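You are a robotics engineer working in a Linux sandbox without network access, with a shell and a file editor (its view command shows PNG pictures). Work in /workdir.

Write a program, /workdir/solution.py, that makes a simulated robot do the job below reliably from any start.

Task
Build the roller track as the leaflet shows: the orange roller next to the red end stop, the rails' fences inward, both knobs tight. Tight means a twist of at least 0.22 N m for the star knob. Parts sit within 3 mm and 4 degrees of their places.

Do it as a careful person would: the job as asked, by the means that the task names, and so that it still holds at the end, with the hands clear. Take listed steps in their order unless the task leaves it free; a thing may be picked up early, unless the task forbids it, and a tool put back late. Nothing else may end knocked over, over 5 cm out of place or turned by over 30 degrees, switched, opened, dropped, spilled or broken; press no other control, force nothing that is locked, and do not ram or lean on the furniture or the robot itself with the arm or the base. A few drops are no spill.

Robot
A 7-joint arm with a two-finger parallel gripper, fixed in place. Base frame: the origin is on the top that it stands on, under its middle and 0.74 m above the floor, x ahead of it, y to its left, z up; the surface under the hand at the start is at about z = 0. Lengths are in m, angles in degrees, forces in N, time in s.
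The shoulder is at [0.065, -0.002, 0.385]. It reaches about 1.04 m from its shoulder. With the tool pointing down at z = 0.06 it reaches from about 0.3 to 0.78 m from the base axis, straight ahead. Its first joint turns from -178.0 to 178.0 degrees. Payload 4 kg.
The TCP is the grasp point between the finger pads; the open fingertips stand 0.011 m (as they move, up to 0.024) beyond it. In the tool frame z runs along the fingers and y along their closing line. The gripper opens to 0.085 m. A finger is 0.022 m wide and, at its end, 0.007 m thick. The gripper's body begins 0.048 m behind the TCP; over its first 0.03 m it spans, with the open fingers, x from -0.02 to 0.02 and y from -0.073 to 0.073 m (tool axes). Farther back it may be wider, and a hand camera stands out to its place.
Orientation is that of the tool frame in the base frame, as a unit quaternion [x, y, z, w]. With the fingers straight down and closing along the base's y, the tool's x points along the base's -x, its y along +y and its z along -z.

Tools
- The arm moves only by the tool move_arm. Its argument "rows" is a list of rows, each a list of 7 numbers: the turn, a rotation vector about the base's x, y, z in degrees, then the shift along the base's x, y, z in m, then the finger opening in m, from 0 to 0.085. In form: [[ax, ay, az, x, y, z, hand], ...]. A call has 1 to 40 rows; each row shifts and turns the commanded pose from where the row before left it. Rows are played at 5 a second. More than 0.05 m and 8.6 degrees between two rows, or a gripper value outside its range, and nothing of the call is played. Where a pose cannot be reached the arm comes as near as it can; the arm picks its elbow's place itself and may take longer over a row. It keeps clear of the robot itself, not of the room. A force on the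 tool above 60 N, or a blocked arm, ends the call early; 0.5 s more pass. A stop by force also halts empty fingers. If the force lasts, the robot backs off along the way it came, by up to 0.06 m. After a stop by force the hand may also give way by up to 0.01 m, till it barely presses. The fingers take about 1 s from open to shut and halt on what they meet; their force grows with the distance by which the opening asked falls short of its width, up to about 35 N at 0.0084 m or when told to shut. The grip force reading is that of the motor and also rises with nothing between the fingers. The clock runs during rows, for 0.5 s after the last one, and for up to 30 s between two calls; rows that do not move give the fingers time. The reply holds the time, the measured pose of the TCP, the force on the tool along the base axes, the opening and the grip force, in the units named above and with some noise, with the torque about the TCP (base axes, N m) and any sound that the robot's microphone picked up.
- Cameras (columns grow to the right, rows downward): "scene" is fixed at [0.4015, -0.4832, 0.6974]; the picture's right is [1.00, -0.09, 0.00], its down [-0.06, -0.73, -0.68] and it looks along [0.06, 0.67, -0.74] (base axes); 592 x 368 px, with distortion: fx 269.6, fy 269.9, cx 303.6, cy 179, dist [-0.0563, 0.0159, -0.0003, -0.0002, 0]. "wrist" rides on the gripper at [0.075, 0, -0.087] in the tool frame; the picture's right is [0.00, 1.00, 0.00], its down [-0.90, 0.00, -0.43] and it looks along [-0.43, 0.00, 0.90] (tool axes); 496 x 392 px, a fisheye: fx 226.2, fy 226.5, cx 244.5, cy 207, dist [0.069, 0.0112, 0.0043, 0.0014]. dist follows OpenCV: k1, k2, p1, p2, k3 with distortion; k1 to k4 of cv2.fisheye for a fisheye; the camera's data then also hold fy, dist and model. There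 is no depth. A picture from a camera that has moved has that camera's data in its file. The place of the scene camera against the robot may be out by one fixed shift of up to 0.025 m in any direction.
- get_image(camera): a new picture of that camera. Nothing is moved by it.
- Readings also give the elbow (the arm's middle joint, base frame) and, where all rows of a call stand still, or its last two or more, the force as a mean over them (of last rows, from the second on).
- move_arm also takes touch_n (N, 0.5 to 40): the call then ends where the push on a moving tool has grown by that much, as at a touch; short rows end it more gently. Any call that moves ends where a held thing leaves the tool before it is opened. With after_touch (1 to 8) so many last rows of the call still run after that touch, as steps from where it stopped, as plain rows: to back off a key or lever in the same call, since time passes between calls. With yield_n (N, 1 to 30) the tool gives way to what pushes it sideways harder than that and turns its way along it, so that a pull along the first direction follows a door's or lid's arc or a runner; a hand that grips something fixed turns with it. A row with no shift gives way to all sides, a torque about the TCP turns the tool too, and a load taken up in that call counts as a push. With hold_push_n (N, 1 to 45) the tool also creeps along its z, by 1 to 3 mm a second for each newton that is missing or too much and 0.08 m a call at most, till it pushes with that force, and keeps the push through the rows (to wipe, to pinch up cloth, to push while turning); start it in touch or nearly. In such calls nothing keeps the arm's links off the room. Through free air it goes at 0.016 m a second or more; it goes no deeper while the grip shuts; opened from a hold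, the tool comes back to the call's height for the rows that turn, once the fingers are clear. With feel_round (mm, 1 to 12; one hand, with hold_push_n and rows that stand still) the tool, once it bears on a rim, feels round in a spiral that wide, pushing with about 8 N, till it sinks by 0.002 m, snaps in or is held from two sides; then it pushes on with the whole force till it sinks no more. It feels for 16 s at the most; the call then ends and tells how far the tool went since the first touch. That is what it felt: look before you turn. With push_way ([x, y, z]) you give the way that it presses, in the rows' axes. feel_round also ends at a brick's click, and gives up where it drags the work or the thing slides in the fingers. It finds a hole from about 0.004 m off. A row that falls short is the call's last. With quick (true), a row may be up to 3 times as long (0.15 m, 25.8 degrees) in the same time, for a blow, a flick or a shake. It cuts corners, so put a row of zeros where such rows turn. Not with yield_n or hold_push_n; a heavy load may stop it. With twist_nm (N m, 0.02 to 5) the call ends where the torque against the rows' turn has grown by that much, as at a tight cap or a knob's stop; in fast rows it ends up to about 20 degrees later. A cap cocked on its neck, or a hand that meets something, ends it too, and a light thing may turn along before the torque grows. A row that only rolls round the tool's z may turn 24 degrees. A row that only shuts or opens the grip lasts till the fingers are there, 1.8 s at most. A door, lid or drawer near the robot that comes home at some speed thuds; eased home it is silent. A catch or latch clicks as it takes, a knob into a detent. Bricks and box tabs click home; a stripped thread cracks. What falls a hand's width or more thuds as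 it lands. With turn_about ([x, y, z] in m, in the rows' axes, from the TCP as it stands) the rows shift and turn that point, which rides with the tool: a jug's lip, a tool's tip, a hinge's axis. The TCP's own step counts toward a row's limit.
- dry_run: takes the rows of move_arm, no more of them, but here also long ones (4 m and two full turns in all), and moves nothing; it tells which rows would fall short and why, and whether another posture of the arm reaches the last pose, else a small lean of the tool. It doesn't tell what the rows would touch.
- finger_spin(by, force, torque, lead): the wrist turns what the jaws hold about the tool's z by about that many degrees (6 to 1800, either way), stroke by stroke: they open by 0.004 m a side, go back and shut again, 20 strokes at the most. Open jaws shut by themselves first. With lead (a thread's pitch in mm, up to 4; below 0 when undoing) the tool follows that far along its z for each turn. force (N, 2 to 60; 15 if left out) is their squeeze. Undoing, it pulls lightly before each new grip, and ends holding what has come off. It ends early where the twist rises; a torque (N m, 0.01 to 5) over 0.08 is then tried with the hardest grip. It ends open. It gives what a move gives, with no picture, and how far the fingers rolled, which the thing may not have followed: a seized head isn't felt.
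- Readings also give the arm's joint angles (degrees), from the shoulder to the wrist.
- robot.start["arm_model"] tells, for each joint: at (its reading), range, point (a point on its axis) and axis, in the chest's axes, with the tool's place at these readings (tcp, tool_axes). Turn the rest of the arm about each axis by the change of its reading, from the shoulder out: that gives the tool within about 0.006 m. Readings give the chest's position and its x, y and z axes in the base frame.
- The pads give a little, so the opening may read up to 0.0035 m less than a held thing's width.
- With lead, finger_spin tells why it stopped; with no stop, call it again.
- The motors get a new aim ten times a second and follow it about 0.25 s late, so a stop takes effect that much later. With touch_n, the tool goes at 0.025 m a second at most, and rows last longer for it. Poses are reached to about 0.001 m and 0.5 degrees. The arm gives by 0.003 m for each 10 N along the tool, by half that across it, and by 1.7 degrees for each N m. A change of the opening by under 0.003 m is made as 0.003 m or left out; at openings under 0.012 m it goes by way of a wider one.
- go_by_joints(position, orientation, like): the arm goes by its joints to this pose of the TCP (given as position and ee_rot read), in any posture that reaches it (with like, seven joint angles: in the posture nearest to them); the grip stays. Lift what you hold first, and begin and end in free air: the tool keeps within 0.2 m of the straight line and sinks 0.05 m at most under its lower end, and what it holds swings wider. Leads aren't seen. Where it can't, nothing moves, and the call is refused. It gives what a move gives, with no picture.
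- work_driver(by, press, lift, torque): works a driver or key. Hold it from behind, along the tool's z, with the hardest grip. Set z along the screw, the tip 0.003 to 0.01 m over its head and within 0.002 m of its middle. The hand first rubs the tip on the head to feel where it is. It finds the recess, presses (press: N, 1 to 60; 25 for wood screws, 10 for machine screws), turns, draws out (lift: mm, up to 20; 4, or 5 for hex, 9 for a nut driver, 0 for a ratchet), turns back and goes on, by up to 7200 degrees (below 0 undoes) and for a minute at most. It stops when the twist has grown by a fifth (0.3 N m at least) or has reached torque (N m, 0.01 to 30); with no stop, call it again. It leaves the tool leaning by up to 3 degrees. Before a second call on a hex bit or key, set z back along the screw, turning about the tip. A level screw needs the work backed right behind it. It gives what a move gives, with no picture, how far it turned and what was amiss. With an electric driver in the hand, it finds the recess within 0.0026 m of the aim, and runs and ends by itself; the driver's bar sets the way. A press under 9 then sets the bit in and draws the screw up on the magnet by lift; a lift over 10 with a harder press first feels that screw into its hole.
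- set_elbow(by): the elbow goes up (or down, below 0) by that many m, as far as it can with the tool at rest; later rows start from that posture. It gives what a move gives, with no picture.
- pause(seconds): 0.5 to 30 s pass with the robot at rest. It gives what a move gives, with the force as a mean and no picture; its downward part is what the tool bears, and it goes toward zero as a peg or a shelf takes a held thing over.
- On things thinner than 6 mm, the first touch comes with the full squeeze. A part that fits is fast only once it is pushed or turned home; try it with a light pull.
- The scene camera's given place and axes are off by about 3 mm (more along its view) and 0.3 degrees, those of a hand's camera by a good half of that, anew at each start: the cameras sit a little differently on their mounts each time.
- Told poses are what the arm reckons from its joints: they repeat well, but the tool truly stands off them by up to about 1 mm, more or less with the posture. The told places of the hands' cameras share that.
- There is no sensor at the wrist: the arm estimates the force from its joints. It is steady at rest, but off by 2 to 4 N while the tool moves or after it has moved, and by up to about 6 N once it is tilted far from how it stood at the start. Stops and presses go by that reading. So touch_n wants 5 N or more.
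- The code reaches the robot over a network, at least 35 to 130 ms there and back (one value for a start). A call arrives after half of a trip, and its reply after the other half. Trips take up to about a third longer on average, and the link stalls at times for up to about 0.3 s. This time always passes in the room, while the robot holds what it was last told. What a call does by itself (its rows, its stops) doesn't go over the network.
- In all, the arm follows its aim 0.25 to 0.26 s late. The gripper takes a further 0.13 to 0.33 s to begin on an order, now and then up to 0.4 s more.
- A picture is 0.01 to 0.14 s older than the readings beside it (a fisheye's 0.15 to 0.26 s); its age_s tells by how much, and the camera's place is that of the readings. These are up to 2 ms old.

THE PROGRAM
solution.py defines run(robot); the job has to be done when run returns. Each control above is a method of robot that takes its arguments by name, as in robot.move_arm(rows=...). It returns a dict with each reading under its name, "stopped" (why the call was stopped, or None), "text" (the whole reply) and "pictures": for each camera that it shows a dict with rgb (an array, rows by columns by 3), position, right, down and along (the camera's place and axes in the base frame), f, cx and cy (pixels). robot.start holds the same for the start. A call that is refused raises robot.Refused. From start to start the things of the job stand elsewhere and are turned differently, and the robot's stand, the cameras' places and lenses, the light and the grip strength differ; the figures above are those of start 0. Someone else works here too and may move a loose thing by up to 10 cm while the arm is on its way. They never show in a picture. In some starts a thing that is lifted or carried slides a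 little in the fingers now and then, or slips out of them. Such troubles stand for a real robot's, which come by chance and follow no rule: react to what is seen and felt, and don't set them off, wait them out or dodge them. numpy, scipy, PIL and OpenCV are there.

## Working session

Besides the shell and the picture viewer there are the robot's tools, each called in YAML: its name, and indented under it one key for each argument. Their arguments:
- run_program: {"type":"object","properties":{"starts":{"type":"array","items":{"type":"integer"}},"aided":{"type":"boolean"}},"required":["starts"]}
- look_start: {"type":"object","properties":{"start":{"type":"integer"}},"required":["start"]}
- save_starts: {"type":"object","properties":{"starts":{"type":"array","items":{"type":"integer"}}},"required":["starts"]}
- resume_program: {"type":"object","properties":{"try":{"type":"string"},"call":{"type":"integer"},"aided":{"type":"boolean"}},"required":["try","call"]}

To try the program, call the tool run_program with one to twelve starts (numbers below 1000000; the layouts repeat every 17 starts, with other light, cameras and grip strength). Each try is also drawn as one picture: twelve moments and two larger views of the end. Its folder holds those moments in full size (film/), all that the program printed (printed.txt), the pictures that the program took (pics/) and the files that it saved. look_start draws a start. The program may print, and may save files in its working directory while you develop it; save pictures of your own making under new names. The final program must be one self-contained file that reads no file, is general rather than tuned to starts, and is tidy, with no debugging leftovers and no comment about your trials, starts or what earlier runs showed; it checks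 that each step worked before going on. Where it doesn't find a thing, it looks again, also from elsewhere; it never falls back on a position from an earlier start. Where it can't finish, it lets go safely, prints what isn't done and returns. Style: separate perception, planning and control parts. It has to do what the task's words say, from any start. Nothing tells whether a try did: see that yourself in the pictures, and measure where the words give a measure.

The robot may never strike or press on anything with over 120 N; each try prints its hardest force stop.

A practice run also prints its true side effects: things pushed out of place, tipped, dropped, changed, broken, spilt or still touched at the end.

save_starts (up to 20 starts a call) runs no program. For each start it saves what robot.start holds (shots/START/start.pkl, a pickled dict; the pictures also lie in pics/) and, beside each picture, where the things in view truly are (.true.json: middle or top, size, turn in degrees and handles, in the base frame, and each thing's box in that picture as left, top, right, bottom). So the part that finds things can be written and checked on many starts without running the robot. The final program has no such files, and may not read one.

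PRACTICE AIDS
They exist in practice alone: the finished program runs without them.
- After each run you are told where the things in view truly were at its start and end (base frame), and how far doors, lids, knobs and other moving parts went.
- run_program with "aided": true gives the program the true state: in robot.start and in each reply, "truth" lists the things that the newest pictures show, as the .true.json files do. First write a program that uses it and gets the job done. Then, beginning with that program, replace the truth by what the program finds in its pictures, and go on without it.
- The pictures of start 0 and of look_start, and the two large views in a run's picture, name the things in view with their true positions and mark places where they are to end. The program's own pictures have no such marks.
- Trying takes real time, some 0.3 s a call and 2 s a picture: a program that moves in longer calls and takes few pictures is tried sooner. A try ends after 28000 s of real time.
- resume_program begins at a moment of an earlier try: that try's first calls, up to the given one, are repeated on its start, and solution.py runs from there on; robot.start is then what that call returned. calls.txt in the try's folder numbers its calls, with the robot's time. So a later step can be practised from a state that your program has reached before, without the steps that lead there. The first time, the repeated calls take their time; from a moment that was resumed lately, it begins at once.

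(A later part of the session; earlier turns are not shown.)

```bash
cd /workdir && cat src/1_models.py src/3_planning.py
```

```text
"""Builds the roller track: rollers into the frame, rails onto their pins, knobs screwed tight.

Parts of this file: models, perception, planning, control, and the job that ties them together.
Lengths are in m and angles in degrees; a pose is a 4 x 4 matrix.
"""
import copy
import itertools
from collections import Counter, namedtuple
from contextlib import suppress
from functools import lru_cache

import cv2
import numpy as np
from scipy import ndimage
from scipy.spatial.transform import Rotation

# ======================================================================================
# Models: poses, solids, and the shapes of the parts and of the hand
# ======================================================================================

UP = np.array([0.0, 0.0, 1.0])


def pose(x=0.0, y=0.0, z=0.0, yaw=0.0, pitch=0.0, roll=0.0):
    """A pose that is turned by yaw about z, then by roll about its x, then by pitch about its y."""
    result = np.eye(4)
    result[:3, :3] = Rotation.from_euler("ZXY", [yaw, roll, pitch], degrees=True).as_matrix()
    result[:3, 3] = x, y, z
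    return result


def inverse(place):
    result = np.eye(4)
    result[:3, :3] = place[:3, :3].T
    result[:3, 3] = -place[:3, :3].T @ place[:3, 3]
    return result


def transform(place, points):
    return np.asarray(points) @ place[:3, :3].T + place[:3, 3]


def shifted(place, shift):
    result = place.copy()
    result[:3, 3] += shift
    return result


def turned(place, centre, angle, axis=UP):
    """The pose after a turn about the axis through centre."""
    return nudged(np.eye(4), np.r_[centre, angle * axis]) @ shifted(place, -centre)


def nudged(place, step):
    """The pose after a shift and a turn (a rotation vector), both in its own axes."""
    change = np.eye(4)
    change[:3, :3] = Rotation.from_rotvec(step[3:], degrees=True).as_matrix()
    change[:3, 3] = step[:3]
    return place @ change


def offset(start, end):
    """The step for which nudged(start, step) is end."""
    change = inverse(start) @ end
    return np.r_[change[:3, 3], Rotation.from_matrix(change[:3, :3]).as_rotvec(degrees=True)]


def heading(place):
    return np.degrees(np.arctan2(place[1, 0], place[0, 0]))


def tilt(place):
    return np.degrees(np.arccos(np.clip(place[2, 2], -1, 1)))


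def levelled(place):
    return pose(*place[:3, 3], heading(place))


def wrap(angle, period=360.0):
    return (angle + period / 2) % period - period / 2


def unit(vectors):
    return vectors / (np.linalg.norm(vectors, axis=-1, keepdims=True) + 1e-12)


def spread(half, spacing):
    """The middles of the even steps, none longer than spacing, from -half to half."""
    count = max(1, int(np.ceil(2 * half / spacing - 0.05)))
    return (2 * np.arange(count) + 1 - count) * half / count


def beyond(excesses):
    """The distance from a solid (below 0: inside), given how far points are past its faces in each direction."""
    return np.sqrt(sum(np.maximum(excess, 0) ** 2 for excess in excesses)) + np.minimum(np.max(excesses, axis=0), 0)


class Box:
    """A block. traced tells which of its edges perception follows: "all", "top" or None."""

    def __init__(self, x, y, z, material, side=None, traced=None, place=None):
        low, high = np.sort([x, y, z], axis=1).T
        self.half = (high - low) / 2
        self.place = (np.eye(4) if place is None else place) @ pose(*(low + high) / 2)
        self.material, self.side, self.traced = material, side or material, traced

    def hit(self, eye, rays):
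        """How far each ray goes till it enters (inf: it misses), and whether it enters by the top."""
        rays = np.where(np.abs(rays) < 1e-9, 1e-9, rays)
        near = (-np.sign(rays) * self.half - eye) / rays
        far = (np.sign(rays) * self.half - eye) / rays
        enter = near.max(axis=1)
        depth = np.where((enter <= far.min(axis=1)) & (enter > 0), enter, np.inf)
        return depth, (near[:, 2] == enter) & (rays[:, 2] < 0)

    def distance(self, points):
        return beyond([np.abs(points[:, axis]) - self.half[axis] for axis in range(3)])

    def edges(self, eye, spacing):
        """Points on the traced edges, and the edges' directions there."""
        points, directions = [], []
        for axis, first, second in itertools.product(range(3), (-1, 1), (-1, 1)):
            corner = np.insert([first, second], axis, 0) * self.half
            if self.traced == "all" or corner[2] > 0:
                direction = np.eye(3)[axis]
                points.append(corner + np.outer(spread(self.half[axis], spacing), direction))
                directions.append(np.tile(direction, (len(points[-1]), 1)))
        return np.vstack(points), np.vstack(directions)

    def shell(self, spacing):
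        """Points all over the surface."""
        grid = np.meshgrid(*[np.linspace(-h, h, int(np.ceil(2 * h / spacing)) + 1) for h in self.half])
        points = np.stack(grid, axis=-1).reshape(-1, 3)
        return points[(np.abs(points) > self.half - 1e-9).any(axis=1)]


class Rod:
    """A cylinder along the z of its place."""

    def __init__(self, radius, z, material, traced=None, place=None):
        self.radius, self.half = radius, abs(z[1] - z[0]) / 2
        self.place = (np.eye(4) if place is None else place) @ pose(z=(z[0] + z[1]) / 2)
        self.material, self.side, self.traced = material, material, traced

    def rim(self, angles):
        return self.radius * np.stack([np.cos(angles), np.sin(angles), 0 * angles], axis=-1)

    def crossing(self, eye, rays):
        """Where each ray enters and leaves the cylinder, and whether it enters by an end."""
        along = np.where(np.abs(rays[:, 2]) < 1e-9, 1e-9, rays[:, 2])
        near, far = (-np.sign(along) * self.half - eye[2]) / along, (np.sign(along) * self.half - eye[2]) / along
        square = (rays[:, :2] ** 2).sum(axis=1) + 1e-12
        middle = -(rays[:, :2] @ eye[:2]) / square
        chord = middle ** 2 - (eye[:2] @ eye[:2] - self.radius ** 2) / square
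        root = np.sqrt(np.maximum(chord, 0))
        enter, leave = np.maximum(near, middle - root), np.minimum(far, middle + root)
        return np.where((chord > 0) & (enter <= leave) & (enter > 0), enter, np.inf), leave, near == enter

    def hit(self, eye, rays):
        enter, _, by_end = self.crossing(eye, rays)
        return enter, by_end

    def distance(self, points):
        return beyond([np.hypot(points[:, 0], points[:, 1]) - self.radius, np.abs(points[:, 2]) - self.half])

    def grazed(self, eye):
        """The angles round the rim at which sight lines graze the mantle."""
        away = np.hypot(eye[0], eye[1])
        if away <= self.radius:
            return np.zeros(0)
        return np.arctan2(eye[1], eye[0]) + np.array([-1, 1]) * np.arccos(self.radius / away)

    def edges(self, eye, spacing):
        count = max(12, int(4 * np.pi * self.radius / spacing))
        angles = np.linspace(0, 2 * np.pi, count, endpoint=False)
        rim, tangent = self.rim(angles), unit(self.rim(angles + 1e-3) - self.rim(angles - 1e-3))
        points, directions = [rim + self.half * UP], [tangent]
        if self.traced == "all":
            lines = (self.rim(self.grazed(eye))[:, None] + np.outer(spread(self.half, spacing), UP)).reshape(-1, 3)
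            points += [rim - self.half * UP, lines]
            directions += [tangent, np.tile(UP, (len(lines), 1))]
        return np.vstack(points), np.vstack(directions)

    def shell(self, spacing):
        angles = np.linspace(0, 2 * np.pi, max(12, int(2 * np.pi * self.radius / spacing)), endpoint=False)
        levels = np.linspace(-self.half, self.half, int(np.ceil(2 * self.half / spacing)) + 1)
        return (self.rim(angles)[:, None] + np.outer(levels, UP)).reshape(-1, 3)


class Hole(Rod):
    """A hole through a plate: it shows where a sight line passes both of its ends."""

    def hit(self, eye, rays):
        enter, leave, by_end = self.crossing(eye, rays)
        return np.where(by_end & (np.abs(eye[2] + leave * rays[:, 2]) > self.half - 1e-6), enter, np.inf), by_end

    def edges(self, eye, spacing):
        points, directions = super().edges(eye, spacing)
        to_near_end = (np.sign(eye[2]) * self.half - points[:, 2]) / (eye[2] - points[:, 2])
        return points + (eye - points) * to_near_end[:, None], directions


class Star(Rod):
    """The knob's head: a prism with six lobes, one of them along x."""

    def reach(self, angles):
        return self.radius - KNOB_NOTCH * (0.5 - 0.5 * np.cos(6 * angles)) ** 0.75

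    def rim(self, angles):
        return self.reach(angles)[..., None] * np.stack([np.cos(angles), np.sin(angles), 0 * angles], axis=-1)

    def hit(self, eye, rays):
        enter, leave, by_end = self.crossing(eye, rays)
        near = np.isfinite(enter)
        depths = enter[near, None] + (leave - enter)[near, None] * np.linspace(0, 1, 16)
        x, y = (eye[i] + depths * rays[near, i, None] for i in (0, 1))
        enter[near] = np.where(np.hypot(x, y) <= self.reach(np.arctan2(y, x)), depths, np.inf).min(axis=1)
        return enter, by_end

    def grazed(self, eye):
        angles = np.radians(np.arange(360.0))
        rim = self.rim(angles)
        facing = np.cross(self.rim(angles + 1e-3) - rim, eye - rim)[:, 2] > 0
        return angles[facing != np.roll(facing, 1)]


class Body:
    """A rigid thing: its kind, its solids and its pose in the base frame."""

    def __init__(self, kind, solids, spacing=0.004):
        self.kind, self.solids, self.spacing, self.pose = kind, solids, spacing, np.eye(4)
        points = self.shell(0.1)
        self.bounds = Box(*zip(points.min(axis=0) - 0.002, points.max(axis=0) + 0.002), None)

    def at(self, place):
        moved = copy.copy(self)
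        moved.pose = place
        return moved

    @property
    def position(self):
        return self.pose[:3, 3]

    @property
    def middle(self):
        return transform(self.pose, self.bounds.place[:3, 3])

    def distance(self, points):
        """How far each point is from the body (below 0: inside); farther points get a lower bound."""
        local = transform(inverse(self.pose), points)
        result = self.bounds.distance(local - self.bounds.place[:3, 3])
        near = result < 0.035
        if near.any():
            distances = [solid.distance(transform(inverse(solid.place), local[near])) for solid in self.solids]
            result[near] = np.min(distances, axis=0)
        return result

    def edges(self, eye):
        """Points on the traced edges as seen from eye, and the edges' directions, in the body's frame."""
        points, directions = [], []
        for solid in self.solids:
            if solid.traced:
                on_edge, along = solid.edges(transform(inverse(self.pose @ solid.place), eye), self.spacing)
                points.append(transform(solid.place, on_edge))
                directions.append(along @ solid.place[:3, :3].T)
        return np.vstack(points), np.vstack(directions)

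    def shell(self, spacing):
        """Points all over the surface, in the body's frame."""
        return np.vstack([transform(solid.place, solid.shell(spacing)) for solid in self.solids])


# The frame's origin is on the bench under its middle; its x points to the red end stop.
BEAM_TOP = 0.046
SLOTS = (-0.120, -0.064, -0.008, 0.048, 0.104)
AXLE_HEIGHT = 0.038
STUD_LINE = 0.102
STUD_TOP = 0.0625
PIN_SPAN = 0.110

# A roller's origin is its middle, and its x is its axis.
ROLLER_RADIUS = 0.015
RACK_TOP = 0.004

# A rail's origin is on its underside at the middle hole; its x runs along it, and its fence is on the -y side.
RAIL_PLATE = 0.003
FENCE_LINE = -0.021
FENCE_TOP = 0.025

# A knob's origin is in the middle of its underside.
KNOB_TOP = 0.038
KNOB_NOTCH = 0.004
WASHER_RADIUS = 0.012
KNOB_WIDTH, KNOB_SPAN = 0.0325, 0.0374  # across its flats, and across its lobes
THREAD_PITCH = 0.00125
THREAD_LENGTH = 0.0075


def make_frame():
    solids = [Box((0.147, 0.150), (-0.0787, 0.0787), (0.016, 0.0782), "red", traced="all"),
              Box((0.137, 0.150), (-0.079, 0.079), (0.016, 0.020), "red"),
              Box((0.110, 0.140), (-0.094, 0.094), (0, 0.016), "bright", "wood", "top"),
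              Box((-0.140, -0.110), (-0.094, 0.094), (0, 0.016), "bright", "wood")]
    borders = [-0.1485] + [slot + sign * 0.0064 for slot in SLOTS for sign in (-1, 1)] + [0.1485]
    for sign in (-1, 1):
        strip = (sign * 0.080, sign * 0.094)
        solids += [Box((-0.150, 0.150), (sign * 0.094, sign * 0.1178), (0, BEAM_TOP), "bright", "wood", "top"),
                   Box((borders[0], borders[-1]), strip, (0.018, 0.034), "black"),
                   Rod(0.004, (BEAM_TOP, STUD_TOP), "steel", place=pose(y=sign * STUD_LINE))]
        solids += [Box(borders[i:i + 2], strip, (0.034, BEAM_TOP), "dark", "black", "top") for i in range(0, 12, 2)]
        solids += [Rod(0.0025, (BEAM_TOP, 0.053), "steel", place=pose(x, sign * STUD_LINE))
                   for x in (-PIN_SPAN, PIN_SPAN)]
    return Body("frame", solids, 0.005)


def make_track(parts):
    """The frame with parts that are posed in its axes.

    A rail hides a beam and its slots, so the edges of rail, stud, pins and rollers are followed instead.
    """
    covered = [np.sign(part.position[1]) for part in parts if part.kind == "rail"]
    solids = []
    for body in [FRAME] + parts:
        for solid in map(copy.copy, body.solids):
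            solid.place = body.pose @ solid.place
            if body is FRAME and np.sign(solid.place[1, 3]) in covered:
                solid.traced = "all" if solid.material == "steel" else None
            elif body is not FRAME and (not covered or body.kind == "knob" or solid.material == "steel"):
                solid.traced = None
            solids.append(solid)
    return Body("frame", solids, FRAME.spacing)


def make_roller(material):
    along = pose(pitch=90)
    solids = [Rod(ROLLER_RADIUS, (-0.075, 0.075), material, "all", along)]
    for sign in (-1, 1):
        solids += [Rod(0.0146, (sign * 0.075, sign * 0.0779), "dark", "all", along),
                   Rod(0.004, (sign * 0.0779, sign * 0.091), "steel", "all", along)]
    return Body(material + " roller", solids)


def make_rack():
    """The piece of the dark rack under and beside one roller, with its chocks, in that roller's frame."""
    solids = [Box((-0.057, 0.057), (-0.07, 0.07), (-ROLLER_RADIUS - RACK_TOP, -ROLLER_RADIUS), "unknown")]
    solids += [Box((x * 0.044, x * 0.057), (y * 0.012, y * 0.02), (-ROLLER_RADIUS, -0.006), "unknown")
               for x in (-1, 1) for y in (-1, 1)]
    return Body("rack", solids)


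def make_rail():
    solids = [Box((-0.14, 0.14), (-0.0225, 0.015), (0, RAIL_PLATE), "yellow", traced="all"),
              Box((-0.14, 0.14), (-0.0225, -0.0196), (0, FENCE_TOP), "yellow", traced="all")]
    solids += [Hole(radius, (-1e-5, RAIL_PLATE + 1e-5), "hole", "all", pose(x))
               for x, radius in ((-PIN_SPAN, 0.003), (0, 0.0045), (PIN_SPAN, 0.003))]
    return Body("rail", solids)
< truncated lines 358-490 >
...tures):
    """The greatest height of the TCP that the arm reaches in each of the postures."""
    wrist_height = SHOULDER[2] + np.sqrt(np.maximum(FARTHEST ** 2 - postures[:, 1] ** 2, 0))
    return wrist_height - WRIST_LENGTH * np.cos(np.radians(postures[:, 4:])).prod(axis=1)


def in_reach(tool, give=0.0):
    wrist = tool[:3, 3] - WRIST_LENGTH * tool[:3, 2] - SHOULDER
    radius = np.hypot(*wrist[:2])
    return radius > NEAREST - give and np.linalg.norm(wrist) < FARTHEST + give and wrist[0] > REARMOST * radius - give


def modest(tool):
    return in_reach(tool) and (np.abs([tool[:2, 3], backed(tool, WRIST_LENGTH)[:2, 3]]) < MODEST).all()


def strain(tool):
    """How awkward a pose is for the arm, in degrees of lean; inf where it is out of reach."""
    swivel = abs(posture_of(tool)[3])
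    if not in_reach(tool) or swivel > MOST_SWIVEL:
        return np.inf
    return np.degrees(np.arccos(np.clip(-tool[2, 2], -1, 1))) + swivel / 30 + max(0, swivel - 110) / 3


@lru_cache(maxsize=64)
def hand_points(opening, spacing):
    return make_hand(opening).shell(spacing)


def clearance(tools, points, obstacles):
    """The least room that points of the tool frame have at any of the tool poses."""
    swept = np.vstack([transform(tool, points) for tool in tools])
    rooms = [body.distance(swept).min() - BERTH.get(body.kind, 0) for body in obstacles]
    return min([swept[:, 2].min() - FLOOR] + rooms)


def load_points(load):
    """Points all over a held part, which is posed in the tool frame."""
    return transform(load.pose, load.shell(0.01))


def moving_points(opening, load):
    return np.vstack([hand_points(round(opening, 3), 0.015)] + ([load_points(load)] if load else []))


def way_out(tool, opening, load, obstacles):
    """Tool poses that lift a part just taken. Where something overhangs it, it is first drawn from under that."""
    low, points, options = raised(tool, 0.008), moving_points(opening, load), []
    for slide in [np.zeros(2)] + [slide for distance in np.arange(0.015, 0.13, 0.015) for slide in ring(distance, 12)]:
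        drawn = [shifted(low, np.r_[share * slide, 0]) for share in np.linspace(0, 1, 6)]
        rising = [raised(drawn[-1], height) for height in np.arange(0.02, 0.14, 0.015)]
        room = clearance(rising, load_points(load), obstacles)
        if not slide.any() or in_reach(drawn[-1]) and clearance(drawn, points, obstacles) > -0.002:
            options.append((room, [low, drawn[-1], raised(drawn[-1], LIFT - 0.008)]))
            if room > 0.012:
                break
    return max(options, key=lambda option: option[0])[1]


def with_room(tool, opening, load, obstacles):
    """The tool pose, raised as far as it takes for the hand and its load to be well clear."""
    points = moving_points(opening, load)
    return next((each for each in (raised(tool, height) for height in np.arange(0, 0.08, 0.01))
                 if clearance([each], points, obstacles) > 0.008), tool)


def plan_route(start, goal, winding, opening, load, obstacles):
    """Tool poses that rise, swing round the shoulder and sink to the goal, as low as is well clear.

    winding is the last joint's angle. The result is None if no way is free.
    """
    first, last, points = posture_of(start), posture_of(goal), moving_points(opening, load)
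    first[3] = winding + wrap(first[3] - winding)
    count = int(np.max(np.abs(last - first) / [4, 0.03, np.inf, 7, 5, 5])) + 2
    shares = np.linspace(0, 1, count)
    detours = itertools.product(np.arange(0, 0.28, 0.03), (0, 0.04, 0.08, 0.12, -0.04))
    best, most_room = None, GRIP_GAP
    for rise, bulge in sorted(detours, key=lambda detour: detour[0] + 0.6 * abs(detour[1])):
        postures = first + np.outer(shares, last - first)
        postures[:, 1] += bulge * np.sin(np.pi * shares)
        postures[:, 2] = np.maximum(postures[:, 2], np.minimum(max(first[2], last[2]) + rise, ceiling(postures)))
        swing = [tool_in(posture) for posture in postures]
        if all(in_reach(tool, 0.012) for tool in swing[1:]):
            room = clearance(swing, points, obstacles)
            if room > ROUTE_GAP:
                return swing + [goal]
            if room > most_room + 0.002:
                best, most_room = swing + [goal], room
    return best


def pinch(point, width, depth, yaw=0.0, pitch=0.0, roll=0.0):
    """The tool pose at which the fingertips, shut on that width, stand depth beyond the point."""
    return upright(*point, yaw, pitch, roll) @ pose(z=depth - fingertip(width))


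def depth_for(drop, pitch):
    """The depth at which the lowest corner of a pitched fingertip is drop below the point."""
    return (drop - 0.011 * abs(np.sin(np.radians(pitch)))) / np.cos(np.radians(pitch))


def knob_pinch(yaw, pitch):
    return pinch([0, 0, KNOB_TOP - 0.002], KNOB_WIDTH, depth_for(0.0105, pitch), yaw, pitch)


# A hold lists the tool poses, in a part's frame, that give one and the same grip on it, the width that is gripped, and
# what that grip costs.
Hold = namedtuple("Hold", "tools width cost")


def roller_hold(x, depth, pitch, cost):
    tools = [pinch([x * way, 0, 0], 2 * ROLLER_RADIUS, depth, 90 - 90 * way, pitch, roll)
             for way in (1, -1) for roll in sorted(range(-27, 28, 3), key=abs)]
    return Hold(tools, 2 * ROLLER_RADIUS, cost + 2000 * abs(x))


def rail_hold(edge, x, yaw, pitch):
    """A hold at x along the edge of the fence or of the plate."""
    return Hold([edge @ pinch([x, 0, 0], RAIL_PLATE, depth_for(0.0095, pitch), yaw, pitch)], RAIL_PLATE, 600 * abs(x))


def round_hold(height, width, depth, yaws, pitch, cost):
    """A hold across a knob at that height, from any of the yaws."""
    return Hold([pinch([0, 0, height], width, depth, yaw, pitch) for yaw in yaws], width, cost)


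FENCE_EDGE, PLATE_EDGE = pose(0, FENCE_LINE, FENCE_TOP - 0.005), pose(0, 0.01, RAIL_PLATE / 2, roll=-90)
ROLLER_HOLDS = [roller_hold(x, depth, pitch, cost) for x in (0, -0.035, 0.035)
                for depth, cost in ((0.010, 0), (0.006, 6), (0.003, 20)) for pitch in range(-25, 26, 5)]
RAIL_HOLDS = [rail_hold(FENCE_EDGE, x, yaw, pitch)
              for x in (0, -0.02, 0.02) for yaw in (0, 180) for pitch in range(-24, 25, 3)]
KNOB_HOLDS = [Hold([knob_pinch(yaw, pitch) for yaw in range(0, 360, 60)], KNOB_WIDTH, 0) for pitch in range(-12, 31, 3)]

# A fallen rail may also be held by its plate, and a fallen knob by its head from any side or by its washer.
RAIL_RESCUES = [rail_hold(edge, x, yaw, pitch) for edge in (FENCE_EDGE, PLATE_EDGE)
                for x in (0, -0.025, 0.025, -0.05, 0.05) for yaw in (0, 180) for pitch in range(-24, 25, 12)]
KNOB_RESCUES = [round_hold(KNOB_TOP - 0.006, width, depth, range(first, 360, 60), pitch, cost)
                for first, width in ((0, KNOB_WIDTH), (30, KNOB_SPAN)) for pitch in range(-180, 180, 5)
                for depth, cost in ((0.008, 0), (0.003, 15), (-0.001, 30))]
KNOB_RESCUES += [round_hold(0.001, 2 * WASHER_RADIUS, 0.009, range(0, 360, 20), pitch, 45)
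                 for pitch in range(150, 211, 10)]

# For each kind: its holds, the openings for taking and for letting go, and from where, in its seat's axes, the camera
# shows both the held part and the seat.
Handling = namedtuple("Handling", "holds ready release lookout")
ROLLER_HANDLING = Handling(ROLLER_HOLDS, 0.044, 0.040, [0, 0, 0.04])
HANDLING = {
    "steel roller": ROLLER_HANDLING,
    "orange roller": ROLLER_HANDLING,
    "rail": Handling(RAIL_HOLDS, 0.022, 0.014, [0, -0.045, 0.05]),
    "knob": Handling(KNOB_HOLDS, 0.05, 0.049, [0, 0, 0.028]),
}

# For a kind that has an upper side: the holds for a fallen part, the hand's pitches and rolls for setting it down, and
# the tilt from which it still settles upright.
Righting = namedtuple("Righting", "holds leans steady")
RIGHTING = {
    "rail": Righting(RAIL_RESCUES, spots(range(-24, 25, 12), (-42, 0, 42)), 55),
    "knob": Righting(KNOB_RESCUES, spots(range(-70, 46, 5), [0]), 12),
}
FIRST_TURN = 60

# grasp is the tool's pose in the part's frame as it takes the part, and put its pose in the seat's frame as it lets go;
# a transfer with no seat ends on the bench, and its put is in the base frame.
Transfer = namedtuple("Transfer", "cost part seat hold grasp put")


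def accessible(tool, widths, obstacles, gap=GRIP_GAP):
    """Whether the hand, at each of those openings, has room there, on the way in, and for lifting."""
    tools = [tool, backed(tool, 0.02), backed(tool, 0.05), backed(tool, APPROACH), raised(tool, LIFT)]
    points = np.vstack([hand_points(width, 0.006) for width in widths])
    return (all(in_reach(each, 0.01 - gap) for each in tools)
            and all(clearance([each], points, obstacles) > gap for each in tools))


def easiest(tools, place, twists, widths, obstacles, limit):
    """The least strain below limit, with its tool pose, at which the hand gets at a place and can twist it."""
    places = [place @ pose(yaw=twist) for twist in twists]
    options = [(max(strain(each @ tool) for each in places), index) for index, tool in enumerate(tools)]
    for cost, index in sorted(options):
        if cost < limit and all(accessible(each @ tools[index], widths, obstacles) for each in places):
            return cost, tools[index]
    return np.inf, None


def plan_transfer(part, seat, target, obstacles):
    """The easiest way to take the part and to put it at target, the pose of its seat; None if there is none."""
    handling, best, limit = HANDLING[part.kind], None, np.inf
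    twists = (0, -FIRST_TURN) if part.kind == "knob" else (0,)
    for hold in sorted(handling.holds, key=lambda hold: hold.cost + 100 * hold.tools[0][2, 2]):
        spare = limit - hold.cost
        taking, grasp = easiest(hold.tools, part.pose, (0,), (hold.width, handling.ready), obstacles, spare)
        if grasp is not None:
            widths = (hold.width, handling.release)
            putting, put = easiest(hold.tools, target, twists, widths, obstacles, spare - taking)
            if put is not None:
                limit = hold.cost + taking + putting
                best = Transfer(limit, part, seat, hold, grasp, put)
    return best


def plan_next(parts, targets, obstacles):
    """The transfer to make first; targets gives the poses of the free seats that parts of one kind are to fill."""
    def plan(part, seat):
        return plan_transfer(part, seat, targets[seat], [body for body in obstacles if body is not part])

    seats = list(targets)
    if len(seats) == len(parts) == 2:
        pairings = [[plan(part, seat) for part, seat in zip(order, seats)] for order in (parts, parts[::-1])]
        plans = min(pairings, key=lambda plans: sum(each.cost if each else 1e3 for each in plans))
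    else:
        nearest_first = sorted(parts, key=lambda part: np.linalg.norm(part.position - targets[seats[0]][:3, 3]))
        plans = (plan(part, seat) for seat in seats for part in nearest_first)
    return next(filter(None, plans), None)


def outward(point):
    return np.degrees(np.arctan2(point[1] - SHOULDER[1], point[0] - SHOULDER[0]))


def unrest(part):
    """What it costs to let go of a part posed so on the bench: it should settle upright, or else on its side."""
    angle, lengthwise = tilt(part.pose), abs(part.pose[2, 0]) * part.bounds.half[0]
    if angle < RIGHTING[part.kind].steady:
        return 3 * angle + 3000 * lengthwise
    return 400 + abs(angle - 85) if 72 < angle < 112 else np.inf


def placings(tool, grasp, sites):
    """The tool pose, brought over each of the sites and turned every way, the best first.

    A part that is left on its side is easiest to take again with its top pointing away from the robot.
    """
    def cost(put):
        return strain(put) - 30 * (put @ inverse(grasp))[:2, 2] @ unit(put[:2, 3])

    puts = [pose(*site, 0, outward(site) + yaw) @ tool for site in sites for yaw in range(-150, 151, 30)]
    return sorted((put for put in puts if modest(put) and strain(put) < np.inf), key=cost)


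def plan_righting(part, sites, obstacles):
    """The transfer to one of those sites on the bench that leaves a part most nearly upright; None if there is none."""
    handling, options = HANDLING[part.kind], []
    for hold in RIGHTING[part.kind].holds:
        tools = [tool for tool in hold.tools if modest(part.pose @ tool)]
        taking, grasp = easiest(tools, part.pose, (0,), (hold.width, handling.ready), obstacles, 60)
        for pitch, roll in RIGHTING[part.kind].leans if grasp is not None else ():
            tool = upright(pitch=pitch, roll=roll) @ pose(*-inverse(grasp)[:3, 3])
            cost = hold.cost + taking + 0.8 * np.hypot(pitch, roll) + unrest(part.at(tool @ inverse(grasp)))
            if cost < np.inf:
                options.append((cost, hold, grasp, tool))
    for cost, hold, grasp, tool in sorted(options, key=lambda option: option[0]):
        load, widths = load_points(part.at(inverse(grasp))), (hold.width, handling.release)
        tool = raised(tool, -transform(tool, load)[:, 2].min())
        if clearance([tool], hand_points(handling.release, 0.006), []) > GRIP_GAP:
            for put in placings(tool, grasp, sites):
                if clearance([raised(put, 0.03)], load, obstacles) > 0.025 and accessible(put, widths, obstacles):
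                    return Transfer(cost, part, None, hold, grasp, put)
    return None


def vantages(point, obstacles):
    """Tool poses from which the camera looks at the point from four sides, as far as the arm can get there."""
    points = moving_points(WIDE_OPEN, None)
    for pitch, roll in ((-25, 0), (0, 25), (25, 0), (0, -25)):
        tools = (pose(*point, outward(point), pitch + more, roll) @ upright(yaw=swivel) @ pose(-0.03, 0, -0.16)
                 for more in (0, 12, -12, 24, -24) for swivel in (0, 90, -90))
        free = (tool for tool in tools if modest(tool) and clearance([tool], points, obstacles) > ROUTE_GAP)
        yield from itertools.islice(free, 1)


Strokes = namedtuple("Strokes", "pitch start end")


def plan_strokes(centre, obstacles):
    """The hand's pitch, and the yaws between which it turns a knob that is to end at centre; None if it can't."""
    points = np.vstack([hand_points(width, 0.006) for width in (KNOB_WIDTH, HANDLING["knob"].release)])
    yaws, options = outward(centre) + np.arange(120, -121, -10), []
    for pitch in (0, 8, 14, 18, 21, 25, 29):
        tools = [pose(*centre) @ knob_pinch(yaw, pitch) for yaw in yaws]
        free = [in_reach(tool, 0.003) and clearance([tool], points, obstacles) > GRIP_GAP for tool in tools]
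        runs, count = ndimage.label(free)
        for run in (yaws[runs == label] for label in range(1, count + 1)):
            span = (run[0] - run[-1]) // 60 * 60
            if span:
                options.append((span - 8 * pitch, Strokes(pitch, run.mean() + span / 2, run.mean() - span / 2)))
        if options and options[-1][1].start - options[-1][1].end > 200:
            break
    return max(options)[1] if options else None
```

```bash
cd /workdir && sed -n 356,440p src/1_models.py; sed -n 1,55p src/3_planning.py
```

```text
               for x, radius in ((-PIN_SPAN, 0.003), (0, 0.0045), (PIN_SPAN, 0.003))]
    return Body("rail", solids)


def make_knob():
    return Body("knob", [Star(KNOB_SPAN / 2, (0.0258, KNOB_TOP), "dark", "all"),
                         Rod(0.0088, (0.002, 0.0258), "dark", "all"),
                         Rod(WASHER_RADIUS, (0, 0.002), "steel"),
                         Rod(0.004, (-1e-5, 0), "black", "all")], 0.003)


def make_leaflet():
    """Its origin is under the middle of the board's lower edge, and the board leans back toward x."""
    board = Box((0, 0.004), (-0.21, 0.21), (0, 0.297), "bright", traced="all", place=pose(z=0.007, pitch=30))
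    return Body("leaflet", [board, Box((0.02, 0.19), (-0.2, 0.2), (0, 0.005), "wood")], 0.01)


def make_stand():
    """The robot's own stand and lowest links."""
    return Body("stand", [Box((-0.09, 0.12), (-0.13, 0.215), (0.067, 0.1), "dark"),
                          Rod(0.1, (0, 0.067), "dark"),
                          Rod(0.05, (0.1, 0.44), "bright", place=pose(0.06)),
                          Rod(0.03, (0.1, 1.0), "dark", place=pose(-0.06, 0.17))])


WIDE_OPEN = 0.085


def fingertip(opening):
    """How far the fingertips stand beyond the TCP; they swing on links 0.0575 long."""
    return np.sqrt(0.0575 ** 2 - (opening / 2 - 0.0057) ** 2) - 0.033


def link(start, end, half_width, half_thickness):
    """A bar of the hand between two points given as (y, z) in the tool frame."""
    dy, dz = np.subtract(end, start)
    return Box((-half_width, half_width), (-half_thickness, half_thickness),
               (-0.7 * half_thickness, np.hypot(dy, dz) + 0.7 * half_thickness), "unknown",
               place=pose(0, *start, roll=np.degrees(np.arctan2(-dy, dz))))


@lru_cache(maxsize=64)
def make_hand(opening):
    """The gripper with its cameras and the wrist, in the tool frame."""
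    pad, tip, camera = opening / 2, fingertip(opening), pose(0.075, 0, -0.087, pitch=-25.5)
    solids = [Box((-0.02, 0.02), (-0.038, 0.038), (-0.078, -0.052), "unknown"),
              Rod(0.038, (-0.15, -0.075), "unknown"),
              Rod(0.045, (-0.33, -0.15), "unknown"),
              Box((-0.015, 0.015), (-0.015, 0.015), (-0.032, -0.001), "unknown", place=camera),
              Box((0.03, 0.085), (-0.047, 0.047), (-0.19, -0.13), "unknown"),
              Box((-0.058, -0.035), (-0.022, 0.022), (-0.135, -0.085), "unknown")]
    for sign in (-1, 1):
        knuckle, elbow = (sign * (pad + 0.0075), tip - 0.0445), (sign * (pad + 0.0255), tip - 0.051)
        solids += [Box((-0.011, 0.011), (sign * pad, sign * (pad + 0.007)), (tip - 0.0375, tip), "unknown"),
                   link((sign * (pad + 0.007), tip - 0.019), (sign * (pad + 0.013), tip - 0.044), 0.008, 0.005),
                   link(knuckle, elbow, 0.008, 0.0065),
                   link(knuckle, (sign * 0.0132, -0.0775), 0.0195, 0.006),
                   link(elbow, (sign * (0.055 + 0.17 * pad), -0.065 - 0.5 * pad), 0.0135, 0.006)]
    return Body("hand", solids)


class Pad(Box):
    """A finger's pad. Only its edges at the tip and its inner rear edge stand out against the bench."""

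    def edges(self, eye, spacing):
        points, directions = super().edges(eye, spacing)
        inner = points[:, 1] * self.place[1, 3] < 0
        rear = inner & (points[:, 0] < 0) & (directions[:, 2] > 0)
        off_corner = (np.abs(points[:, 0]) < self.half[0] - 0.003) | (points[:, 2] < self.half[2] - 0.003)
        keep = ((points[:, 2] == self.half[2]) | rear) & (off_corner | (directions[:, 1] > 0))
        return points[keep], directions[keep]


def make_fingers(opening):
    """The two finger pads alone, for finding where the hand camera truly sits."""
    pad, tip = opening / 2, fingertip(opening) - 0.0007
    pads = [Pad((-0.0101, 0.0093), (sign * pad, sign * (pad + 0.007)), (tip - 0.0375, tip), "dark", traced="all")
            for sign in (-1, 1)]
    return Body("fingers", pads, 0.001)


FRAME, RAIL, KNOB, LEAFLET, STAND = make_frame(), make_rail(), make_knob(), make_leaflet(), make_stand()
STEEL_ROLLER, ORANGE_ROLLER, RACK = make_roller("steel"), make_roller("orange"), make_rack()



# ======================================================================================
# Planning: reach, clearance, grips and routes
# ======================================================================================

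SHOULDER = np.array([0.06, 0.0, 0.385])
WRIST_LENGTH = 0.3095
NEAREST, FARTHEST = 0.25, 0.712  # of the wrist from the shoulder
MODEST = np.array([0.62, 0.68])  # the most x and y of the hand in poses that are free to choose; walls may lie beyond
REARMOST = np.cos(np.radians(125))  # of the wrist's azimuth
MOST_SWIVEL = 150
DOWN = pose(roll=180)

FLOOR = 0.004  # the hand keeps this far above the bench, so that it misses the rack too
BERTH = {"leaflet": 0.012, "stand": 0.006}
GRIP_GAP, ROUTE_GAP = 0.002, 0.02
APPROACH, LIFT = 0.10, 0.045


def upright(x=0.0, y=0.0, z=0.0, yaw=0.0, pitch=0.0, roll=0.0):
    """A tool pose with the fingers down and the camera toward yaw; pitch leans the wrist that way too."""
    return pose(x, y, z, yaw, pitch, roll) @ DOWN


def backed(tool, distance):
    return tool @ pose(z=-distance)


def raised(tool, height):
    return shifted(tool, height * UP)


def posture_of(tool):
    """The wrist's azimuth and radius about the shoulder, the TCP's height, and the hand's swivel, pitch and roll."""
    yaw, pitch = np.degrees(np.arctan2([tool[0, 1], -tool[2, 0]], [-tool[1, 1], -tool[2, 2]]))
    roll = np.degrees(np.arcsin(np.clip(-tool[2, 1], -1, 1)))
    x, y, _ = tool[:3, 3] - WRIST_LENGTH * tool[:3, 2] - SHOULDER
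    azimuth = np.degrees(np.arctan2(y, x))
    return np.array([azimuth, np.hypot(x, y), tool[2, 3], wrap(yaw - azimuth), pitch, roll])


def tool_in(posture):
    azimuth, radius, height, swivel, pitch, roll = posture
    tool = upright(yaw=azimuth + swivel, pitch=pitch, roll=roll)
    tool[:3, 3] = SHOULDER + transform(pose(yaw=azimuth), [radius, 0, 0]) + WRIST_LENGTH * tool[:3, 2]
    tool[2, 3] = height
    return tool


def ceiling(postures):
    """The greatest height of the TCP that the arm reaches in each of the postures."""
    wrist_height = SHOULDER[2] + np.sqrt(np.maximum(FARTHEST ** 2 - postures[:, 1] ** 2, 0))
    return wrist_height - WRIST_LENGTH * np.cos(np.radians(postures[:, 4:])).prod(axis=1)
```

```bash
cd /workdir && cat src/5_job.py
```

```text
# ======================================================================================
# The job: what stands where, and the leaflet's steps
# ======================================================================================

Seat = namedtuple("Seat", "kind name x y z yaw")
SIDES = ((-1, "right"), (1, "left"))
SEATS = ([Seat("steel roller", f"steel roller {i + 1}", x, 0, AXLE_HEIGHT, 90) for i, x in enumerate(SLOTS[:-1])]
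         + [Seat("orange roller", "orange roller", SLOTS[-1], 0, AXLE_HEIGHT, 90)]
         + [Seat("rail", side + " rail", 0, sign * STUD_LINE, BEAM_TOP, 90 - 90 * sign) for sign, side in SIDES]
         + [Seat("knob", side + " knob", 0, sign * STUD_LINE, BEAM_TOP + RAIL_PLATE, 0) for sign, side in SIDES])

# The wrist's azimuths and radius for each round of looking over the bench; a later round is for what is still missing.
SURVEYS = (((75, 35, -5, -45, -85), 0.30), ((-65, -25, 15, 55, 95), 0.42), ((100, 50, 0, -50, -100), 0.34))
SURVEY_HEIGHT, SURVEY_PITCH = 0.32, -15


class Bench:
    """What is known to stand where."""

    def __init__(self):
        self.frame, self.leaflet = None, None
        self.loose = []
        self.fitted = {}  # for each filled seat, its part's pose in the frame's axes
        self.tight = set()
        self.vacated = []  # the sites on the bench from which rails and knobs were taken
        self.racks = []  # the pieces of the rack from which rollers were taken
        self.doubted = []  # the points at which a close look did not bear out a part
        self.stale = True  # whether things may have moved since the bench was last looked over

    def seated(self, seat):
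        return MODELS[seat.kind].at(self.frame.pose @ self.fitted[seat])

    def record(self, seat, place):
        self.fitted[seat] = inverse(self.frame.pose) @ place

    def track(self):
        return make_track([MODELS[seat.kind].at(place) for seat, place in self.fitted.items()])

    def surroundings(self):
        return [STAND] + ([self.leaflet] if self.leaflet else []) + self.racks + self.loose

    def bodies(self, but=None):
        track = [self.frame] + [self.seated(seat) for seat in self.fitted if seat != but] if self.frame else []
        return [body for body in self.surroundings() + track if body is not but]

    def free_seats(self, kind):
        return [seat for seat in SEATS if seat.kind == kind and seat not in self.fitted]

    def untight(self):
        return [seat for seat in self.fitted if seat.kind == "knob" and seat not in self.tight]

    def parts(self, kind):
        return [part for part in self.loose if part.kind == kind]

    def lacks(self, kind):
        return len(self.free_seats(kind)) - len(self.parts(kind))

    def target(self, seat):
        """Where the seat's part is to be. A knob is set on so that its first turn passes the outward direction."""
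        place = self.frame.pose @ pose(seat.x, seat.y, seat.z, seat.yaw)
        return pose(*place[:3, 3], outward(place[:3, 3]) + FIRST_TURN / 2) if seat.kind == "knob" else place

    def find_frame(self, mosaic):
        """Finds the frame anew, wherever it stands."""
        found = search(mosaic, self.track(), 1, [STAND])
        if found:
            self.frame = FRAME.at(levelled(found[0].pose))
        elif self.frame and not self.locate_frame(clearest(mosaic.views, self.frame, [])[0]):
            self.frame = None

    def take_stock(self, mosaic):
        """Finds the leaflet and the loose parts anew."""
        self.loose = []
        self.leaflet = next(iter(search(mosaic, LEAFLET, 1, self.bodies(but=self.leaflet))), self.leaflet)
        for kind in ("orange roller", "rail", "knob", "steel roller"):
            if self.lacks(kind):
                self.loose += search(mosaic, MODELS[kind], self.lacks(kind), self.bodies())

    def withdraw(self, part):
        """Takes note that a loose part is gone from its place."""
        if part.kind in RIGHTING and part not in self.fallen(part.kind):
            self.vacated.append(part.position[:2])
        elif "roller" in part.kind and abs(part.position[2] - ROLLER_RADIUS - RACK_TOP) < 0.002:
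            self.racks.append(RACK.at(part.pose))
        self.loose.remove(part)

    def fallen(self, kind):
        """The parts of that kind that do not stand or lie flat on the bench, the uppermost first."""
        parts = [part for part in self.parts(kind)
                 if tilt(part.pose) > 3 or part.middle[2] - part.bounds.half[2] > 0.004]
        return sorted(parts, key=lambda part: -part.middle[2])

    def suspects(self, kind, views, cleared):
        """The points at which to look closely for a part of that kind: first those of parts that are in doubt."""
        doubted, self.doubted = self.doubted, []
        for part in self.parts(kind):
            if any(np.linalg.norm(part.middle - point) < 0.02 for point in doubted):
                self.loose.remove(part)
                yield part.middle
        if self.lacks(kind):
            yield from Evidence(views, kind, self.bodies()).suspects(4, self.frame.position, cleared)

    def locate_frame(self, view, others=()):
        """Fits the frame, with what is on it, to the view, and tells whether it was seen."""
        guess = self.track().at(raised(self.frame.pose, -self.frame.position[2]))
        found = fit(guess, [view], self.surroundings() + list(others), LOOKS["frame"].settled)
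        seen = found.support > LOOKS["frame"].least_known
        if seen:
            self.frame = FRAME.at(levelled(found.body.pose))
        return seen

    def confirm(self, part, view):
        """The loose part as the view shows it."""
        least = LOOKS[part.kind].least_known * (LENIENCY if part in self.fallen(part.kind) else 1)
        self.loose.remove(part)
        found = refit([part], [view], self.bodies(), reach=14)
        if found.support < least:
            self.doubted.append(part.middle)
            raise Setback(f"the {part.kind} is not where it was seen")
        self.loose.append(found.body)
        return found.body

    def inspect(self, seat, place, view):
        """Whether the view shows a part at about that place, sitting in the seat."""
        part = MODELS[seat.kind].at(place)
        self.locate_frame(view, [part])
        found = fit(part, [view], self.bodies(), LOOKS[seat.kind].settled)
        ends = np.outer([-0.8, 0.8], [part.bounds.half[0], 0, 0])
        miss = transform(found.body.pose, ends) - transform(self.target(seat), ends)
        return found.support > SEATED_SUPPORT and np.abs(miss[:, :2]).max() < 0.004 and miss[:, 2].max() < 0.005

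    def inspect_stud(self, seat, views):
        """Takes note of whether the views show a knob on the seat's stud, and of how it is turned."""
        height = self.fitted.pop(seat, pose(z=seat.z + THREAD_LENGTH))[2, 3]
        self.locate_frame(clearest(views, self.frame, [])[0], [KNOB.at(self.target(seat))])
        guesses = [KNOB.at(self.frame.pose @ pose(seat.x, seat.y, height) @ lie) for lie in LOOKS["knob"].lies]
        found = best_of(fit(guess, views, self.bodies(), LOOKS["knob"].settled) for guess in guesses)
        if found.support > SEATED_SUPPORT:
            self.record(seat, pose(*found.body.position[:2], guesses[0].position[2], heading(found.body.pose)))


class Job:
    """Carries out the leaflet's steps, and checks each before going on."""

    TRIES = 9

    def __init__(self, robot):
        self.arm, self.bench = Arm(robot), Bench()
        self.origin = None  # the tool pose from which the held part was lifted
        self.surveys = 0

    def survey(self, kind):
        """Looks over the bench, from ever more places, till the frame, the leaflet and all of that kind are found."""
        arm, bench, shots, cleared = self.arm, self.bench, [], []
        arm.asked, aside = WIDE_OPEN, wrap(15 * self.surveys, 40)
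        self.surveys += 1
        for azimuths, radius in SURVEYS:
            here = posture_of(arm.tool)[0]
            for azimuth in azimuths[::1 if abs(azimuths[0] - here) < abs(azimuths[-1] - here) else -1]:
                arm.travel(tool_in([azimuth + aside, radius, SURVEY_HEIGHT, 0, SURVEY_PITCH, 0]), bench.bodies())
                shots.append(arm.shoot())
            arm.mount = arm.mount or calibrate(shots)
            mosaic = Mosaic([View(picture, WIDE_OPEN, arm.mount) for picture, _ in shots])
            bench.find_frame(mosaic)
            if bench.frame and kind == "knob":
                self.examine_studs()
            bench.take_stock(mosaic)
            if bench.frame:
                cleared += self.hunt(kind, mosaic.views, cleared)
            if bench.frame and bench.leaflet and not bench.lacks(kind):
                break
        if not bench.frame:
            raise Setback("the frame was not found")
        bench.stale = False

    def look_round(self, point):
        """Views of the point from as many sides as the arm gets to."""
        views = []
        for tool in vantages(point, self.bench.bodies()):
            with suppress(Setback):
                self.arm.travel(tool, self.bench.bodies())
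                views.append(self.arm.look())
        return views

    def examine_studs(self):
        """Looks closely at each stud that has no tight knob yet."""
        for seat in self.undone():
            views = self.look_round(raised(self.bench.target(seat), KNOB_TOP)[:3, 3])
            if views:
                self.bench.inspect_stud(seat, views)

    def hunt(self, kind, views, cleared):
        """Examines what may be a fallen part of that kind till none is missing; returns the points that held none."""
        bench, least, empty, unsure = self.bench, FALLEN[kind].least, [], []
        for point in bench.suspects(kind, views, cleared):
            closer = self.look_round(point)
            found = identify(MODELS[kind], point, closer, bench.bodies()) if len(closer) > 1 else Fit(None, 0.0, 0)
            if found.support > least:
                bench.loose.append(found.body)
            else:
                empty.append(point)
                unsure.append(found)
            if not bench.lacks(kind):
                break
        for found in ranked(unsure):
            if bench.lacks(kind) and found.support > LENIENCY * least and not overlap(found.body, bench.bodies()):
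                bench.loose.append(found.body)
        return empty

    def plan(self, kind):
        """The transfer to make next. A part that can't go straight to a seat is first laid on the bench anew.

        A fallen part comes first, since it may lie in the way of the others.
        """
        bench, fallen = self.bench, self.bench.fallen(kind)
        targets = {seat: bench.target(seat) for seat in bench.free_seats(kind)}
        for parts in [[part] for part in fallen] + [[part for part in bench.parts(kind) if part not in fallen]]:
            transfer = plan_next([part for part in parts if tilt(part.pose) < 30], targets, bench.bodies())
            for part in parts if kind in RIGHTING else ():
                transfer = transfer or plan_righting(part, bench.vacated, bench.bodies(but=part))
            if transfer:
                return transfer
        return None

    def approach(self, kind):
        """Goes over the part that is to be moved next, and returns a transfer that suits it as seen from there."""
        arm, bench = self.arm, self.bench
        if not bench.parts(kind):
            raise Setback(f"no {kind} was found")
        for _ in range(3):
            transfer = self.plan(kind)
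            if transfer is None:
                break
            arm.asked = HANDLING[kind].ready
            arm.travel(backed(transfer.part.pose @ transfer.grasp, APPROACH), bench.bodies())
            part = bench.confirm(transfer.part, arm.look())
            if accessible(part.pose @ transfer.grasp, (transfer.hold.width, arm.asked), bench.bodies(but=part), gap=0):
                return transfer._replace(part=part)
        raise Setback(f"the hand can't get at the {kind}")

    def take(self, transfer):
        arm, bench, part = self.arm, self.bench, transfer.part
        width, held = transfer.hold.width, inverse(transfer.hold.tools[0])
        arm.follow([backed(part.pose @ transfer.grasp, 0.035)])
        part = bench.confirm(part, arm.look())
        if arm.feel_to(part.pose @ transfer.grasp) > 0.003:
            raise Setback(f"the fingers met something on their way to the {part.kind}")
        arm.set_opening(0.0)
        if abs(arm.opening - width) > min(0.003, width / 2):
            raise Setback(f"the fingers did not shut on the {part.kind}")
        bench.withdraw(part)
        # The pads centre and square the part; the rest of the tool's miss stays in the grip.
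        miss = offset(arm.tool, part.pose @ transfer.grasp) * [1, 0, 1, 0, 1, 0]
        arm.load, arm.gripped = part.at(nudged(np.eye(4), miss) @ held), width
        lift = way_out(arm.tool, arm.opening, arm.load, bench.bodies())
        self.origin = raised(lift[-1], -LIFT)
        arm.follow(lift)

    def aim(self, transfer):
        """Sees how the part sits in the fingers and where its seat is, and returns the tool pose that joins them."""
        arm, bench, seat = self.arm, self.bench, transfer.seat

        def tool_for(place):
            return place @ transfer.put @ inverse(arm.load.pose @ transfer.hold.tools[0])

        lookout = tool_for(bench.target(seat) @ pose(*HANDLING[seat.kind].lookout))
        arm.travel(with_room(lookout, arm.opening, arm.load, bench.bodies()), bench.bodies())
        view = arm.look()
        found = fit_held(arm.carried, view, bench.bodies())
        if found.support < HELD_SUPPORT:
            raise Setback(f"the {seat.kind} does not sit in the fingers as it should")
        arm.load = arm.load.at(inverse(view.tool) @ found.body.pose)
        if not bench.locate_frame(view, [arm.carried]):
            raise Setback("the frame is not where it was seen")
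        return tool_for(bench.target(seat))

    def put(self, transfer):
        """Lowers the held part into its seat, and returns where it then is."""
        arm, seat = self.arm, transfer.seat
        for doubt in (3, 5, 7):
            goal = self.aim(transfer)
            if {"rail": lay_rail, "knob": start_knob}.get(seat.kind, lay_roller)(arm, goal, doubt):
                return arm.carried.pose @ transfer.hold.tools[0] @ inverse(transfer.put)
            arm.follow([raised(goal, 0.03)])
        raise Setback(f"the {seat.name} does not go into its seat")

    def set_down(self, transfer):
        """Lays a fallen part on the bench, to be found anew as it settles."""
        arm, bench = self.arm, self.bench
        arm.travel(raised(transfer.put, 0.03), bench.bodies())
        arm.feel_to(raised(transfer.put, -0.001))
        bench.loose.append(arm.carried)
        bench.stale = True
        self.release(transfer.part.kind)

    def release(self, kind):
        self.arm.set_opening(HANDLING[kind].release)
        self.arm.follow([backed(self.arm.tool, 0.04)])

    def check_seated(self, seat, place):
        self.arm.asked = WIDE_OPEN
        for distance in (0.015, 0.025, 0.02):
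            self.arm.follow([backed(self.arm.tool, distance)])
            if self.bench.inspect(seat, place, self.arm.look()):
                return
        raise Setback(f"the {seat.name} is not to be seen in its seat")

    def fit_next(self, transfer):
        place, seat, kind = self.put(transfer), transfer.seat, transfer.part.kind
        self.release(kind)
        if kind == "knob":
            height = self.bench.target(seat)[2, 3] + THREAD_LENGTH - THREAD_PITCH * FIRST_TURN / 360
            self.bench.record(seat, pose(*place[:2, 3], height, heading(place)))
        else:
            self.check_seated(seat, place)
            self.bench.record(seat, self.bench.target(seat))

    def tighten(self, seat):
        arm, bench = self.arm, self.bench
        home = bench.target(seat)[:3, 3]
        strokes = plan_strokes(home, bench.bodies(but=seat))
        if strokes is None:
            raise Setback(f"the hand can't turn the {seat.name}")
        screwer = Screwer(arm, strokes, bench.seated(seat), home[2])
        arm.asked = HANDLING["knob"].release
        arm.travel(backed(screwer.tool_at(screwer.yaw), 0.04), bench.bodies())
        try:
            screwer.tighten()
        finally:
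            bench.record(seat, pose(*screwer.centre, screwer.yaw))
        bench.tight.add(seat)
        self.release("knob")

    def let_go(self):
        """Puts a held part down where it was lifted, and draws the open hand away."""
        arm = self.arm
        with suppress(Setback):
            if arm.load:
                arm.travel(raised(self.origin, LIFT), self.bench.bodies())
        with suppress(Setback):
            if arm.load:
                arm.feel_to(raised(arm.tool, -above(arm, self.origin) - 0.002))
        with suppress(Setback):
            if arm.asked == 0:
                arm.set_opening(min(WIDE_OPEN, arm.opening + 0.014))
            arm.play([raised(arm.tool, np.clip(0.2 - arm.tool[2, 3], 0, 0.07))])

    def undone(self):
        """The seats that still need work, in the leaflet's order."""
        return [seat for seat in SEATS if seat not in self.bench.fitted or seat in self.bench.untight()]

    def advance(self):
        """Does the next step, or looks over the bench where that has to come first."""
        bench, kind = self.bench, self.undone()[0].kind
        if bench.stale or bench.lacks(kind) and not bench.untight():
            self.survey(kind)
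        if bench.untight():
            self.tighten(bench.untight()[0])
        elif self.undone()[0].kind == kind:
            transfer = self.approach(kind)
            self.take(transfer)
            (self.fit_next if transfer.seat else self.set_down)(transfer)

    def build(self):
        tries = Counter()
        while self.undone() and tries[len(self.undone())] < self.TRIES:
            tries[len(self.undone())] += 1
            try:
                self.advance()
            except Setback as setback:
                print("Setback:", setback)
                self.bench.stale = True
                self.let_go()


def run(robot):
    job = Job(robot)
    try:
        job.build()
    finally:
        job.let_go()
        left = [seat.name + (" not tight" if seat in job.bench.fitted else " not fitted") for seat in job.undone()]
        print("Not done: " + ", ".join(left) if left else "The roller track is built.")
```

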